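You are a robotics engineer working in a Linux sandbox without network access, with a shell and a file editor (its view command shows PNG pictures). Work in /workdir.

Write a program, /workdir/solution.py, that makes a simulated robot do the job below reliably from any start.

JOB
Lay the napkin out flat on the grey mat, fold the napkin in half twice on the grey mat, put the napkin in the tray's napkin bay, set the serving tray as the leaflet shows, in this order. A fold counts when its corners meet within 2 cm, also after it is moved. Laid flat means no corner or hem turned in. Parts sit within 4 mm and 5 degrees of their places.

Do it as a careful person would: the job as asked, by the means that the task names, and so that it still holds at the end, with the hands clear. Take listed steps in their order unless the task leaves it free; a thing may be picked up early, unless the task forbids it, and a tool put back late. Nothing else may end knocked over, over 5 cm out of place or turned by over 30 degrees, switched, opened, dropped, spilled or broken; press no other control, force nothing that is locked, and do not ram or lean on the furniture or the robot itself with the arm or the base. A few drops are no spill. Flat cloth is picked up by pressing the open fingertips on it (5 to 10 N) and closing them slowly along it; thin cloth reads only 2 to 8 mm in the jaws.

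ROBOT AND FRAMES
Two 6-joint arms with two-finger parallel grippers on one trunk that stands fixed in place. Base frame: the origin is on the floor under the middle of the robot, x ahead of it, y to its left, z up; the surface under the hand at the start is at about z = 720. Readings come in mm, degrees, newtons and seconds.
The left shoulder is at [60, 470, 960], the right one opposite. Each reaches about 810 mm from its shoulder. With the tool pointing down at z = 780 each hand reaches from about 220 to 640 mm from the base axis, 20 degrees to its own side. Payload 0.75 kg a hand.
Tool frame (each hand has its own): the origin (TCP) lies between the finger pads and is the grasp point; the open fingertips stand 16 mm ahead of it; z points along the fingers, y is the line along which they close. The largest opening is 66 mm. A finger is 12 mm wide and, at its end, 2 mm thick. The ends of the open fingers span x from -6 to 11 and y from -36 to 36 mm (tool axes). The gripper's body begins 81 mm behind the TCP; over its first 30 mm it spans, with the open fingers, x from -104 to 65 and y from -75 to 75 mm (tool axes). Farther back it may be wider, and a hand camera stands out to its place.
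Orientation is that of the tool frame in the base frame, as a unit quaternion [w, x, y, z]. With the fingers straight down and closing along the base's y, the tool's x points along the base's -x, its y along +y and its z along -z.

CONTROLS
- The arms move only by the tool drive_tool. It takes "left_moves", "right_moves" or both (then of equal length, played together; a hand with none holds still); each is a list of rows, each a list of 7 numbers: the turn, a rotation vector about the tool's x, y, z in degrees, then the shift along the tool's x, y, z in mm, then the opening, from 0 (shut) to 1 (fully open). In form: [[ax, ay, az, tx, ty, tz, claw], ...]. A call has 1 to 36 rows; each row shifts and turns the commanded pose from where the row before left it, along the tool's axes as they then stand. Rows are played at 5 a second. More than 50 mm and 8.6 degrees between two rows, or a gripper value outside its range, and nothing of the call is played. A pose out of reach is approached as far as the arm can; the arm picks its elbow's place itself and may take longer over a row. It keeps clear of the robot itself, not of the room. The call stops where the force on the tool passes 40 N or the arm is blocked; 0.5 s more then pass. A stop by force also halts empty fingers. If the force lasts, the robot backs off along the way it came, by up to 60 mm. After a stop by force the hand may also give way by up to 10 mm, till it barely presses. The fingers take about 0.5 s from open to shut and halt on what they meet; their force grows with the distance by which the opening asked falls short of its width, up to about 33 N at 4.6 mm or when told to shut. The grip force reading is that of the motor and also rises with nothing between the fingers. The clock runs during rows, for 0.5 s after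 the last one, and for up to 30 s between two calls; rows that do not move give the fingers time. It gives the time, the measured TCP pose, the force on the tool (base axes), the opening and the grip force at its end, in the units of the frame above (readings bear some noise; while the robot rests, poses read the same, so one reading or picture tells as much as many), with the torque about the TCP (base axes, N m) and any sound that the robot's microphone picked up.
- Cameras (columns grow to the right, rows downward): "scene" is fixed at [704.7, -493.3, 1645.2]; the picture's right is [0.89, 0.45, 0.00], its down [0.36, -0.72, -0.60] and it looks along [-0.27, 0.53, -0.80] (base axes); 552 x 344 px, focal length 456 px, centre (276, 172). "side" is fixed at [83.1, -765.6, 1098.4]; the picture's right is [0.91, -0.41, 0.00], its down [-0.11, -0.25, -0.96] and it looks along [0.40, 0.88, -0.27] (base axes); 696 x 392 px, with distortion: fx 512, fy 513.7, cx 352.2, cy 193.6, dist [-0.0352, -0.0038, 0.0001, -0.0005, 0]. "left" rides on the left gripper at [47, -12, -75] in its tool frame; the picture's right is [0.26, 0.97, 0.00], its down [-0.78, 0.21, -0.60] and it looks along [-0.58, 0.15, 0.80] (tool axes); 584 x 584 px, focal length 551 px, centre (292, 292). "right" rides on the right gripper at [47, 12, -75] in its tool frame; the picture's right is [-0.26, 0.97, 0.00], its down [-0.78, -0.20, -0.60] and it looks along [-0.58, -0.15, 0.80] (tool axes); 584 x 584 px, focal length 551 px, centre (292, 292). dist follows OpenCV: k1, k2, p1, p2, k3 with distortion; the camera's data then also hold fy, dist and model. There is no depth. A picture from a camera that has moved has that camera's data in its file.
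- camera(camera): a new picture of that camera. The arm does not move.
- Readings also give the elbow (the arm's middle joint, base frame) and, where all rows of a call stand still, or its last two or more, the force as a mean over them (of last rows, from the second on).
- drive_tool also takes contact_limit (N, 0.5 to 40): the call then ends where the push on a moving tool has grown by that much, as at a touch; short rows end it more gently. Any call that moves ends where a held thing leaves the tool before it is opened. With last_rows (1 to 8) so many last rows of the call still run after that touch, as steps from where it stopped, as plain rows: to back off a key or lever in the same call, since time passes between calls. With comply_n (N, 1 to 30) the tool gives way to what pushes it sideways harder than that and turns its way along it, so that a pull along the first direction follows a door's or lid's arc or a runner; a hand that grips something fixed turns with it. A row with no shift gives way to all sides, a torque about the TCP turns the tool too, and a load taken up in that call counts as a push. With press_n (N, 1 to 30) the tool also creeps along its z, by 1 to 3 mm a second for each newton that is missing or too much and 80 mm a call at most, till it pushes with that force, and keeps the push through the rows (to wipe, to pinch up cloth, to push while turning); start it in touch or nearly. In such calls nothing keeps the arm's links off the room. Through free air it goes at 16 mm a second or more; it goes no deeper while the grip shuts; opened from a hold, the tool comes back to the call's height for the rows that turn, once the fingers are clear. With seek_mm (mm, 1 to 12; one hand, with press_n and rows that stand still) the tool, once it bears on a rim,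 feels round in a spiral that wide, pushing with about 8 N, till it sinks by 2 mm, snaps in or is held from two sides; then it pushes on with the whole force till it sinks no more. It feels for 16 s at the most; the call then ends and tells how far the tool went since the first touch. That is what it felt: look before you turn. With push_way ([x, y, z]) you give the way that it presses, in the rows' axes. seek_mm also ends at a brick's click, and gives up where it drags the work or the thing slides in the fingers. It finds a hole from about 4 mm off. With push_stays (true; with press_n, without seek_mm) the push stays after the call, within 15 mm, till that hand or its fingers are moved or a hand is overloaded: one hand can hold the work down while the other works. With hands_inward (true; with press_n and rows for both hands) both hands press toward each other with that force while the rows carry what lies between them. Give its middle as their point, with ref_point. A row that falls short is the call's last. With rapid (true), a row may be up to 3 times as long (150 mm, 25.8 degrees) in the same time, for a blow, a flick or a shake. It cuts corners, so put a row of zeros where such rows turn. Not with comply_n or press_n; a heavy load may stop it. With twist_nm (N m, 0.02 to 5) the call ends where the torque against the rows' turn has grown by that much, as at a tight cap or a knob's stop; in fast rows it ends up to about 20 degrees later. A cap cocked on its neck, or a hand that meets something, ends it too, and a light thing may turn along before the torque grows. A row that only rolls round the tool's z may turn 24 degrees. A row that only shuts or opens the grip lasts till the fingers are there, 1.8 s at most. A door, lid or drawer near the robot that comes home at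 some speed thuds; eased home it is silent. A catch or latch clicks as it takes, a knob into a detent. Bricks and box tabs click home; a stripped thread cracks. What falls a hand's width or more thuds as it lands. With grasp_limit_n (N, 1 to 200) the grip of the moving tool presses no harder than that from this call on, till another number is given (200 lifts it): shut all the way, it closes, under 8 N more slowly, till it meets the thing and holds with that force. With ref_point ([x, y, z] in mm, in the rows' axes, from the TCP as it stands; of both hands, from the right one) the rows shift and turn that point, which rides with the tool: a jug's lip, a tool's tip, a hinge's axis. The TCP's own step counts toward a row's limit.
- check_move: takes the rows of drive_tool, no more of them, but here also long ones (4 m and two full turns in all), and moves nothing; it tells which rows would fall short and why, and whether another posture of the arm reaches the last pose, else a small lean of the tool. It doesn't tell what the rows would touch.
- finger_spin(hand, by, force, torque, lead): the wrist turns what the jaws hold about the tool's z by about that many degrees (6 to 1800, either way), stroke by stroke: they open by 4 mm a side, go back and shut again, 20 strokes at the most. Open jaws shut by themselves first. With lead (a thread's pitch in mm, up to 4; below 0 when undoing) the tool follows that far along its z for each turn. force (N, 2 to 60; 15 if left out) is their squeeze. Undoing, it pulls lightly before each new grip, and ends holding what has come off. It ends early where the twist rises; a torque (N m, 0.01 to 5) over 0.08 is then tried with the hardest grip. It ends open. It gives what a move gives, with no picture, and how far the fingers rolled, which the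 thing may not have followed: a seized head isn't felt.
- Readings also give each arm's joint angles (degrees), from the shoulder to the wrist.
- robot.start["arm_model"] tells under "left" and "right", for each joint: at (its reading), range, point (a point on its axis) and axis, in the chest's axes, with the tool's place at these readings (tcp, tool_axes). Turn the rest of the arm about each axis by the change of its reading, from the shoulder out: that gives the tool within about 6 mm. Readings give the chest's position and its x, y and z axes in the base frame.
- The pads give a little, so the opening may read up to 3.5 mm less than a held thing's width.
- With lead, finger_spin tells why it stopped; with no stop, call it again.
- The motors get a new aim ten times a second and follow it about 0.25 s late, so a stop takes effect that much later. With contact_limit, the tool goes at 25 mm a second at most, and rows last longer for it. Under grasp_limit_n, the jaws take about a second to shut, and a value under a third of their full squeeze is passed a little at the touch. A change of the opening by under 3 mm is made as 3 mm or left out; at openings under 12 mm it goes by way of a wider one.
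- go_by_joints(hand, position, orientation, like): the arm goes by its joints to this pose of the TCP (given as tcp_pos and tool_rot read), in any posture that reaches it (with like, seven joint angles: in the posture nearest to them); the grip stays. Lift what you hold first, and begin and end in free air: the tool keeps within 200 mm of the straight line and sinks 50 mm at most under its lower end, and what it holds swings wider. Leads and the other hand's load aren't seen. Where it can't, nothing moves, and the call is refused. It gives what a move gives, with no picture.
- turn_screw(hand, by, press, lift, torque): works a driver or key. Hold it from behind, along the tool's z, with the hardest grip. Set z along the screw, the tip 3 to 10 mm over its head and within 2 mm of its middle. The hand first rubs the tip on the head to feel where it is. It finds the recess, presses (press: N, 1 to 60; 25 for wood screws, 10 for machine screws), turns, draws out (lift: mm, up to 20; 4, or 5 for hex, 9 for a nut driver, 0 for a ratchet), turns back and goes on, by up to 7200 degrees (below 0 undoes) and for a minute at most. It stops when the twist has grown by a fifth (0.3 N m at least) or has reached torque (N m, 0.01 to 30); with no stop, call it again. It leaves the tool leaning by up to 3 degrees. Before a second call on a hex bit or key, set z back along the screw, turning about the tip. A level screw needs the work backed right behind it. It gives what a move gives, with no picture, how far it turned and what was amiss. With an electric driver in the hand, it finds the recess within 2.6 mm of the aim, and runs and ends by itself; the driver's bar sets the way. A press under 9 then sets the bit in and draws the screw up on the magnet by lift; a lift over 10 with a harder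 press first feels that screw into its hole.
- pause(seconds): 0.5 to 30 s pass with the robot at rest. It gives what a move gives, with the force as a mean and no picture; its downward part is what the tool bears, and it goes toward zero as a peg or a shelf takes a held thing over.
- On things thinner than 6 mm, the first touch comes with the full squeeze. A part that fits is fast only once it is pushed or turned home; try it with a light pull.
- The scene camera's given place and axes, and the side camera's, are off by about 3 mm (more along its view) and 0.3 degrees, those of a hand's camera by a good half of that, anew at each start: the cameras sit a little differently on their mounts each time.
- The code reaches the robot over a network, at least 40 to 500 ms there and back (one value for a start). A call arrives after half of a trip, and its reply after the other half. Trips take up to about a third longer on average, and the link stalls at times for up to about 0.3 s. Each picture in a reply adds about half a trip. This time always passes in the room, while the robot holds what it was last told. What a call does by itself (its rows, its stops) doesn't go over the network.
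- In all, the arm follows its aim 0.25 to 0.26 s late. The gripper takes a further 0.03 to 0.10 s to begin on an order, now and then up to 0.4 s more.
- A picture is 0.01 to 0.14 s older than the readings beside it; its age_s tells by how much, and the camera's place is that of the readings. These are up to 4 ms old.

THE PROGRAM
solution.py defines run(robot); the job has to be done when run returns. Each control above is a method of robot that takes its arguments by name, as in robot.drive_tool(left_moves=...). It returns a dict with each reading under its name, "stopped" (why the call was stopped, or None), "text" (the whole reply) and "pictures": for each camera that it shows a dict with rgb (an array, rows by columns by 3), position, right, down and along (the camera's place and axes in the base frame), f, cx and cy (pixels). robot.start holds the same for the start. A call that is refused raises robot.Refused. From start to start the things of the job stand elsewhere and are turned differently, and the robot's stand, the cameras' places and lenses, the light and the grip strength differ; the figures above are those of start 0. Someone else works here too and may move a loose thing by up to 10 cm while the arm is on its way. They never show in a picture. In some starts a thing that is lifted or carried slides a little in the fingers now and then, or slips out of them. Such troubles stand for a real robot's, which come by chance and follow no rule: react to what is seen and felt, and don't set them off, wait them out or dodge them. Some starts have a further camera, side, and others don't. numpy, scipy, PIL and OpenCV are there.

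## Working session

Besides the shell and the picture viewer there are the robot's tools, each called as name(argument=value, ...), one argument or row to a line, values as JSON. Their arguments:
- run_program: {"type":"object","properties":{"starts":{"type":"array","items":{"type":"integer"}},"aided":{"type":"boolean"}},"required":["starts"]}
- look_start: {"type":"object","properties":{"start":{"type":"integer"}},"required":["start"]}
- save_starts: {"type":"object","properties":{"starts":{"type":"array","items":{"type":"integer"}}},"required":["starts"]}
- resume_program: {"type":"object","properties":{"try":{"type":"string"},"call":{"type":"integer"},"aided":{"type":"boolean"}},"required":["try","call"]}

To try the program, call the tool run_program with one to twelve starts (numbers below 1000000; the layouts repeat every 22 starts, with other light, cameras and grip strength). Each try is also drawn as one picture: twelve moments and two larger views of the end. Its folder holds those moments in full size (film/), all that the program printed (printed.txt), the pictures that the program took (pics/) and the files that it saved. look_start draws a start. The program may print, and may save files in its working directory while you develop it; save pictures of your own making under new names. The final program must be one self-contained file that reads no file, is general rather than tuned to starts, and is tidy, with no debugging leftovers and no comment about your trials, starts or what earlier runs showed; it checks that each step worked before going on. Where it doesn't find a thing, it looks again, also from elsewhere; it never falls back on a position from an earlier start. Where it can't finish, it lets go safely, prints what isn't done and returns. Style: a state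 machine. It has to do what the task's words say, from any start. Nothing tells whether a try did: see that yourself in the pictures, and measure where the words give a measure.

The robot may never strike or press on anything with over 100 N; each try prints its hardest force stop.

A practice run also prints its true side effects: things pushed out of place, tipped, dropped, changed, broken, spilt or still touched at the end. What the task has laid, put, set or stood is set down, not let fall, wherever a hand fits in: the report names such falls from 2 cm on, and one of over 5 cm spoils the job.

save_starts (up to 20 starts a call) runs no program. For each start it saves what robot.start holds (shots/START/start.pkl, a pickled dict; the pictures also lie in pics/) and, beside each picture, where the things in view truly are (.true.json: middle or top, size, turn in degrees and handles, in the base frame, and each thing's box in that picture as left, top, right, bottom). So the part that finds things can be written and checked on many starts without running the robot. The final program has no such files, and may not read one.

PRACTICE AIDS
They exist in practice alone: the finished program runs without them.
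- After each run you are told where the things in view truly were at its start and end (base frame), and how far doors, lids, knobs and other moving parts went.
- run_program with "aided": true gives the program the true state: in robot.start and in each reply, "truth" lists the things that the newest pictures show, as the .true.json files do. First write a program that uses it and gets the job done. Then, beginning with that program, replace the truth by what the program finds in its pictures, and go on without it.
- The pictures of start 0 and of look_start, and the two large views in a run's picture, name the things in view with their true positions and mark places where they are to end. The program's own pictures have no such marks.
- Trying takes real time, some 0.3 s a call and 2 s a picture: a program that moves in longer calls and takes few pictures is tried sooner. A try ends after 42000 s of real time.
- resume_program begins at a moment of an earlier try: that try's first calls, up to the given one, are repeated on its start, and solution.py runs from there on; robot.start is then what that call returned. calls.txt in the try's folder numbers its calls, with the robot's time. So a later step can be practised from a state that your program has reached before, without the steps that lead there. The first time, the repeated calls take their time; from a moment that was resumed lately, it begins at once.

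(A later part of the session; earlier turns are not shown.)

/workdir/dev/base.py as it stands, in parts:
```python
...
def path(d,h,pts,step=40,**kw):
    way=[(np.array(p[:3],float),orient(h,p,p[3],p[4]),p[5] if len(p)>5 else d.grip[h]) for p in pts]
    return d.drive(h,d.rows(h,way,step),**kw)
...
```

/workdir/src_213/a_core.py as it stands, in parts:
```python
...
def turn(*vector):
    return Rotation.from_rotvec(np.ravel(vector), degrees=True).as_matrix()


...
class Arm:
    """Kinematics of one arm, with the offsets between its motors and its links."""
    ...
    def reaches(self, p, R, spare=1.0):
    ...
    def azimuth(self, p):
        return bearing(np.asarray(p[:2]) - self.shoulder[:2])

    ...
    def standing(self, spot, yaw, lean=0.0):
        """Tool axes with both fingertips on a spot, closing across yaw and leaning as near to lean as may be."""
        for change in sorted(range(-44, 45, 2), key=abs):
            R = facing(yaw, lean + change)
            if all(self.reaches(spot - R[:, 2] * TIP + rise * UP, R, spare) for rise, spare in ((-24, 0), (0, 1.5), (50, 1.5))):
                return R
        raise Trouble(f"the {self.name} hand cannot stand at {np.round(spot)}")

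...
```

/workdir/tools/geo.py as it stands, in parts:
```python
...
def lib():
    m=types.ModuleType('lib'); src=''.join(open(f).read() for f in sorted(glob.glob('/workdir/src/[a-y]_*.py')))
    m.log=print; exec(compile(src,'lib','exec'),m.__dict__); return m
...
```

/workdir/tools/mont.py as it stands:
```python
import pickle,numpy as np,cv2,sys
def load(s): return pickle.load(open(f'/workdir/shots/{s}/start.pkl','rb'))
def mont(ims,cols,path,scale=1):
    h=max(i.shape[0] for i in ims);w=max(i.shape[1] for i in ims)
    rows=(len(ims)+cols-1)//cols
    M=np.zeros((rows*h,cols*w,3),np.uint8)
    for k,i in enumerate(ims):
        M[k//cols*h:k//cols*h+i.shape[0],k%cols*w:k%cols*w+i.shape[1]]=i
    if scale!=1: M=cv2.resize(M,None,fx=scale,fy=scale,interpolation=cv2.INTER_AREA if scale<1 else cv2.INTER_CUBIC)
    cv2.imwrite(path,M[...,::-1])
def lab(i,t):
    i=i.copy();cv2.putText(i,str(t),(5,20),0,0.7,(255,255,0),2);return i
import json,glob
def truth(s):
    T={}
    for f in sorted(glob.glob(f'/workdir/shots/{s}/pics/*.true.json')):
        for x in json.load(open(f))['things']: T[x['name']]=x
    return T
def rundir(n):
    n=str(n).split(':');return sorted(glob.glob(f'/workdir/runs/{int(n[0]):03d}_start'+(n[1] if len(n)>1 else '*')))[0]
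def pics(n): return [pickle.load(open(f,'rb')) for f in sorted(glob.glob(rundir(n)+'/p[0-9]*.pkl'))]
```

View /workdir/view/m.png

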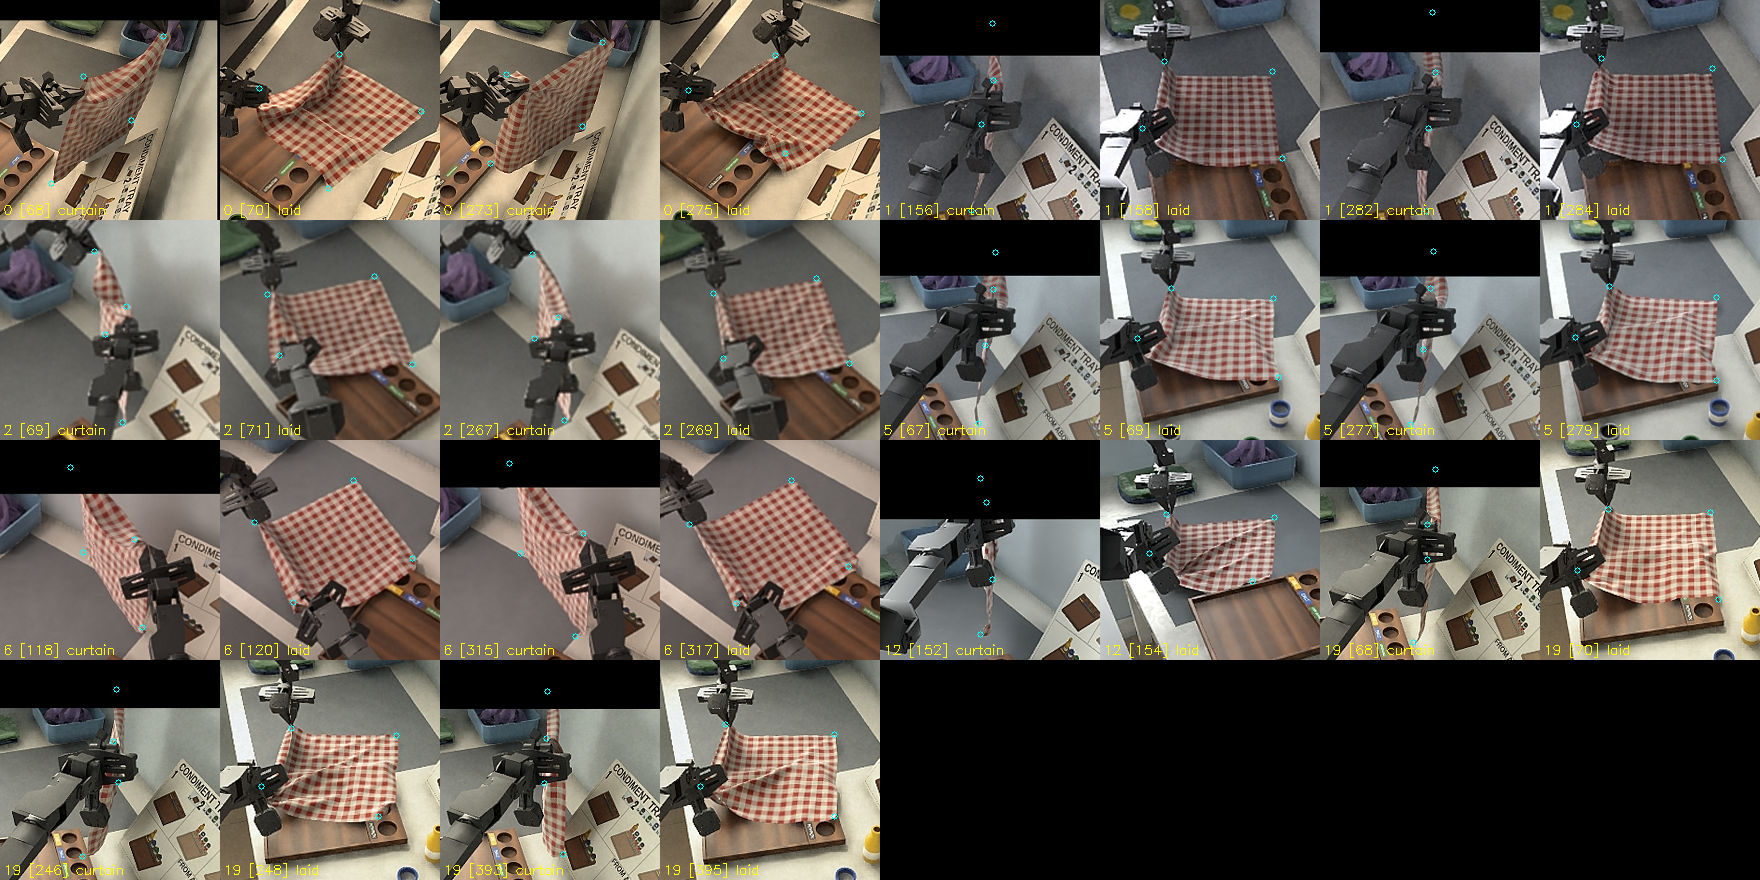

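```bash
cd /workdir; grep -n "" runs/192_start12/log.txt | awk -F: '/== lay_flat/{n++} n>=2' | cut -d: -f2- | cut -c1-170 | head -34; echo; awk '/== lift_napkin/{n++} n>=3' runs/192_start17/log.txt | cut -c1-170 | head -44; grep -h -A3 "== take_neighbour" runs/192_start*/log.txt | grep "corner" | cut -c1-120; grep -h "!! take_neigh\|!! lift_n" runs/192_start*/log.txt | cut -c1-120
```

```text
[305] == lay_flat t=548.4 real=1814
[306]    STOP drive_tool stopped in row 16 (left hand): the held thing left the tool; the commanded pose is now the measured one
[306] !! lay_flat stopped in row 16 (left hand): the held thing left the tool; the commanded pose is now the measured one
[306] == recover t=552.7 real=1845
[309] == take_hem t=562.7 real=1859
[316] == pass_tip t=574.4 real=1871
[323] !! pass_tip the napkin is not seen hanging from the hand
[323] == recover t=586.9 real=1883
[326] == take_hem t=592.7 real=1888
[333] == pass_tip t=601.4 real=1897
[340] !! pass_tip the napkin is not seen hanging from the hand
[340] == recover t=613.8 real=1909
[343] == take_hem t=619.6 real=1913
[350] == pass_tip t=628.3 real=1923
[357] !! pass_tip the napkin is not seen hanging from the hand
[357] == recover t=640.6 real=1935
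[360] == take_hem t=646.5 real=1940
[367] == pass_tip t=655.0 real=1949
[374] !! pass_tip the napkin is not seen hanging from the hand
[374] == recover t=667.6 real=1961
[377] == take_hem t=673.5 real=1966
[384] == pass_tip t=682.0 real=1975
[391] !! pass_tip the napkin is not seen hanging from the hand
[391] == recover t=694.6 real=1987
[394] == take_hem t=700.4 real=1991
[401] == pass_tip t=709.3 real=2001
[408] !! pass_tip the napkin is not seen hanging from the hand
[408] == recover t=721.7 real=2013
[411] == take_hem t=727.6 real=2018
[418] == pass_tip t=736.2 real=2027
[425] !! pass_tip the napkin is not seen hanging from the hand
[425] == recover t=748.7 real=2039
[428] == take_hem t=754.5 real=2043
[435] == pass_tip t=763.3 real=2053

[272] == lift_napkin t=500.9 real=1677
[277]    seen NAP [[470, 362, 723], [486, 358, 722], [475, 392, 721], [480, 348, 721]] open 0.27 top 751.0 gaps [16, 35, 44, 17, 30, 11]
[277]    views 2 share 0.26 size [192.8 212.6] yaw 4.3 at [397.5 279.2]
[283]    pinch [316.  350.  721.3] tips [1.  0.2 0.4] w 2.2 F [-1.   0.7  9.8]
[284] == take_hem t=529.7 real=1809
[291] == pass_tip t=541.0 real=1864
[298]    hang NAP [[323, 164, 1294], [302, 174, 1267], [304, 169, 1248], [294, 149, 1196]] open 0.09 top 1419.0 gaps [35, 19, 56, 103, 50, 75]
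[298]    grip [ 323.5  128.2 1398. ] tip [ 341.5   70.2 1167. ] True
[305]    hang NAP [[324, 163, 1228], [302, 173, 1200], [304, 168, 1181], [295, 148, 1130]] open 0.09 top 1353.0 gaps [36, 19, 55, 103, 51, 74]
[305]    grip [ 325.   127.5 1332.3] tip [ 367.    85.5 1105. ] True
[305]    half [-24.9  16.2   0. ] across 15
[311]    closed right [ 365.2   90.3 1116.8] lean 154.8 side 2.1 yaw 8.0 w 2.5 F [-4.1 -7.5  2.2]
[314] == take_hem t=591.1 real=2092
[314] == pass_tip t=591.1 real=2092
[321]    hang NAP [[342, -167, 1381], [305, -162, 1395], [291, -150, 1431], [271, -117, 1511]] open 0.09 top 1585.0 gaps [39, 40, 88, 156, 73, 128]
[321]    grip [ 317.8 -128.3 1559.8] tip [ 219.8  -26.3 1040.8] True
[328]    hang NAP [[345, -165, 1392], [306, -159, 1406], [291, -146, 1441], [270, -118, 1524]] open 0.09 top 1597.0 gaps [41, 40, 90, 158, 75, 130]
[328]    grip [ 316.8 -130.4 1570.5] tip [ 218.8  -28.4 1051.5] True
[328] !! pass_tip the napkin's tip is not seen clearly
[328] == recover t=615.0 real=2201
[331] == take_hem t=620.6 real=2225
[331] == pass_tip t=620.6 real=2225
[338]    hang NAP [[343, -162, 1378], [306, -159, 1393], [293, -148, 1428], [273, -113, 1508]] open 0.09 top 1583.0 gaps [40, 38, 89, 155, 72, 128]
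[338]    grip [ 319.8 -124.1 1558.3] tip [ 221.8  -26.1 1043.3] True
[345]    hang NAP [[345, -163, 1393], [307, -159, 1407], [292, -147, 1442], [270, -116, 1524]] open 0.09 top 1597.0 gaps [40, 39, 90, 158, 73, 130]
[345]    grip [ 318.5 -130.1 1570.8] tip [ 216.5  -24.1 1051.8] True
[345] !! pass_tip the napkin's tip is not seen clearly
[345] == recover t=645.0 real=2341
[348] == take_hem t=650.5 real=2365
[348] == pass_tip t=650.5 real=2365
[355]    hang NAP [[340, -168, 1384], [303, -164, 1398], [290, -152, 1434], [270, -118, 1514]] open 0.09 top 1588.0 gaps [39, 40, 89, 155, 72, 129]
[355]    grip [ 318.8 -127.1 1560.1] tip [ 224.8  -29.1 1041.1] False
[362]    hang NAP [[344, -164, 1391], [306, -159, 1406], [292, -147, 1441], [271, -116, 1523]] open 0.09 top 1596.0 gaps [41, 39, 90, 158, 74, 129]
[362]    grip [ 317.5 -129.4 1570.3] tip [ 223.5  -31.4 1047.3] True
[362] !! pass_tip the napkin's tip is not seen clearly
[362] == recover t=674.7 real=2478
[365] == take_hem t=680.2 real=2504
[365] == pass_tip t=680.2 real=2504
[372]    hang NAP [[343, -163, 1380], [306, -159, 1395], [293, -147, 1430], [273, -113, 1510]] open 0.09 top 1584.0 gaps [40, 39, 89, 155, 72, 128]
[372]    grip [ 319.5 -123.7 1559.7] tip [ 229.5  -25.7 1040.7] False
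[379]    hang NAP [[345, -163, 1392], [306, -157, 1406], [293, -145, 1441], [271, -115, 1524]] open 0.09 top 1596.0 gaps [41, 39, 90, 158, 73, 130]
[379]    grip [ 315.1 -128.3 1572.1] tip [ 221.1  -26.3 1049.1] True
[379] !! pass_tip the napkin's tip is not seen clearly
[379] == recover t=704.6 real=2624
[58]    corner [391.4 391.9 721. ] cut 5 apart 285 held -73 -67
[263]    corner [413.6 321.7 721. ] cut 5 apart 230 held -67 -64
[57]    corner [381.5 179.1 721. ] cut 27 apart 200 held -83 -64
[146]    corner [336.  309.3 721. ] cut 7 apart 292 held -77 -68
[272]    corner [328.  326.3 721. ] cut 12 apart 308 held -75 -67
[108]    corner [410.6 433.3 721. ] cut 17 apart 309 held -74 -74
[241]    corner [395.3 360.9 721. ] cut 5 apart 259 held -66 -64
[301]    corner [474.5 434.5 721. ] cut 4 apart 301 held -89 -88
[58]    corner [330.1 292.8 721. ] cut 30 apart 287 held -71 -66
[142]    corner [353.5 218.8 721. ] cut 7 apart 227 held -66 -64
[298]    corner [408.5 212.  721. ] cut 8 apart 213 held -74 -86
[57]    corner [325.5 367.6 721. ] cut 5 apart 323 held -70 -65
[58]    corner [398.2 408.  721. ] cut 25 apart 296 held -74 -69
[236]    corner [422.8 395.  721. ] cut 15 apart 278 held -73 -74
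[383]    corner [399.2 379.4 721. ] cut 14 apart 274 held -70 -67
[59]    corner [309.7 317.5 721. ] cut 5 apart 305 held -70 -62
[257]    corner [353.8 301.3 721. ] cut 5 apart 281 held -75 -71
[58]    corner [325.  302.3 721. ] cut 4 apart 295 held -73 -66
[354]    corner [342.9 285.5 721. ] cut 5 apart 273 held -69 -69
[99]    corner [322.2 310.8 721. ] cut 5 apart 301 held -74 -67
[57]    corner [373.9 414.9 721. ] cut 5 apart 308 held -71 -65
[267]    corner [400.6 425.1 721. ] cut 6 apart 308 held -83 -71
[108]    corner [317.1 308.4 721. ] cut 4 apart 297 held -73 -64
[305]    corner [319.5 314.3 721. ] cut 3 apart 300 held -72 -65
[475]    corner [345.2 269.7 721. ] cut 13 apart 259 held -76 -67
[57]    corner [450.2 216.2 721. ] cut 19 apart 181 held -2 -45
[156]    corner [415.1 374.8 721. ] cut 6 apart 266 held -77 -71
[57] !! take_neighbour no neighbouring corner lies bare
[241] !! take_neighbour no neighbouring corner lies bare
[260] !! lift_napkin stopped in row 4 (left hand): the held thing left the tool; the commanded pose is now the measured 
[58] !! take_neighbour no neighbouring corner lies bare
[80] !! lift_napkin the fingers gathered no cloth
[98] !! lift_napkin stopped in row 4 (left hand): the held thing left the tool; the commanded pose is now the measured o
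[256] !! lift_napkin the fingers gathered no cloth
[268] !! lift_napkin the fingers gathered no cloth
[327] !! lift_napkin stopped in row 4 (left hand): the held thing left the tool; the commanded pose is now the measured 
[264] !! lift_napkin the fingers gathered no cloth
[432] !! lift_napkin the fingers gathered no cloth
[57] !! take_neighbour no neighbouring corner lies bare
```

```bash
cd /workdir; cat > /tmp/reach2.py <<'E'
import sys;sys.path.insert(0,'/workdir/tools')
from geo import *
S=lib();from_=load(0);left=S.Arm('left',from_)
from itertools import product
heading,facing,UP,TIP,at,TABLE=S.heading,S.facing,S.UP,S.TIP,S.at,S.TABLE
def lean_needed(spot,R):
    out=np.cross(heading(left.azimuth(spot)),UP)
    for lean in sorted(range(-30,61,2),key=abs):
        axes=S.turn(out*lean)@R
        if left.reaches(spot-axes[:,2]*TIP,axes,1.5): return lean
    return 99
for y in (305,400,500,600):
  print('y',y)
  for x in (360,400,440,480,520):
    row=[]
    for b in (60,70,80,90,100,110):
        m=np.array([x,y,720.]);way=heading(b);yaw=b-90;side=heading(yaw);near=m-way*186+side*48
        a=lean_needed(at(near,TABLE+21),facing(yaw,0,45))
        try: left.standing(near+way*26,yaw+90);t=0
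        except S.Trouble: t=1
        c=max(abs(lean_needed(at(near+way*r,TABLE+h),facing(yaw,0,-p))) for r,h,p in ((75,75,-20),(190,175,0),(250,135,15),(314,68,35),(368,18,36)))
        row.append(f'{a:3d}/{t}/{c:2d}')
    print('  x',x,'  '.join(row))
E
python3 /tmp/reach2.py
```

```text
y 305
  x 360   0/0/ 0    0/0/ 0    4/0/ 0   12/0/ 0   20/0/ 0   24/0/ 0
  x 400   0/0/ 0    0/0/ 0   12/0/ 0   20/0/ 0   28/0/ 0   32/0/ 0
  x 440   0/0/ 2    6/0/ 0   18/0/ 0   28/0/ 0   36/0/ 0   42/0/ 0
  x 480   0/0/14   14/0/ 2   26/0/ 0   38/0/ 0   46/0/ 2   52/0/ 6
  x 520   6/0/26   24/0/14   38/0/ 0   48/0/ 6   58/0/12   99/0/16
y 400
  x 360   0/0/ 0    0/0/ 0    0/0/ 0    0/0/ 0    0/0/ 0    6/0/ 0
  x 400   0/0/ 0    0/0/ 0    0/0/ 0    0/0/ 0    8/0/ 0   16/0/ 0
  x 440   0/0/ 8    0/0/ 0    0/0/ 0    8/0/ 0   18/0/ 0   26/0/ 0
  x 480   0/0/18    0/0/10    4/0/ 0   18/0/ 0   28/0/ 0   36/0/ 0
  x 520   0/0/30    0/0/20   14/0/ 8   28/0/ 0   40/0/ 0   48/0/ 4
y 500
  x 360   0/0/ 0    0/0/ 0    0/0/ 0    0/0/ 0    0/0/ 0    0/0/ 0
  x 400   0/0/ 8    0/0/ 0    0/0/ 0    0/0/ 0    0/0/ 0    0/0/ 0
  x 440   0/0/18    0/0/10    0/0/ 2    0/0/ 0    0/0/ 0   12/0/ 0
  x 480   0/0/28    0/0/20    0/0/12    0/0/ 0   12/0/ 0   22/0/ 0
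  x 520   0/0/38    0/0/32    0/0/22   10/0/10   24/0/ 0   36/0/ 0
y 600
  x 360   0/0/12    0/0/ 8    0/0/ 2    0/0/ 0    0/0/ 0    0/0/ 0
  x 400   0/0/20    0/0/16    0/0/10    0/0/ 2    0/0/ 0    0/0/ 0
  x 440   0/0/30    0/0/26    0/0/18    0/0/10    0/0/ 2    0/0/ 0
  x 480   0/0/40    0/0/34    0/0/28    0/0/20    0/0/10   12/0/ 0
  x 520   0/0/52    0/0/46    0/0/38    0/0/30   10/0/18   26/0/ 6
```

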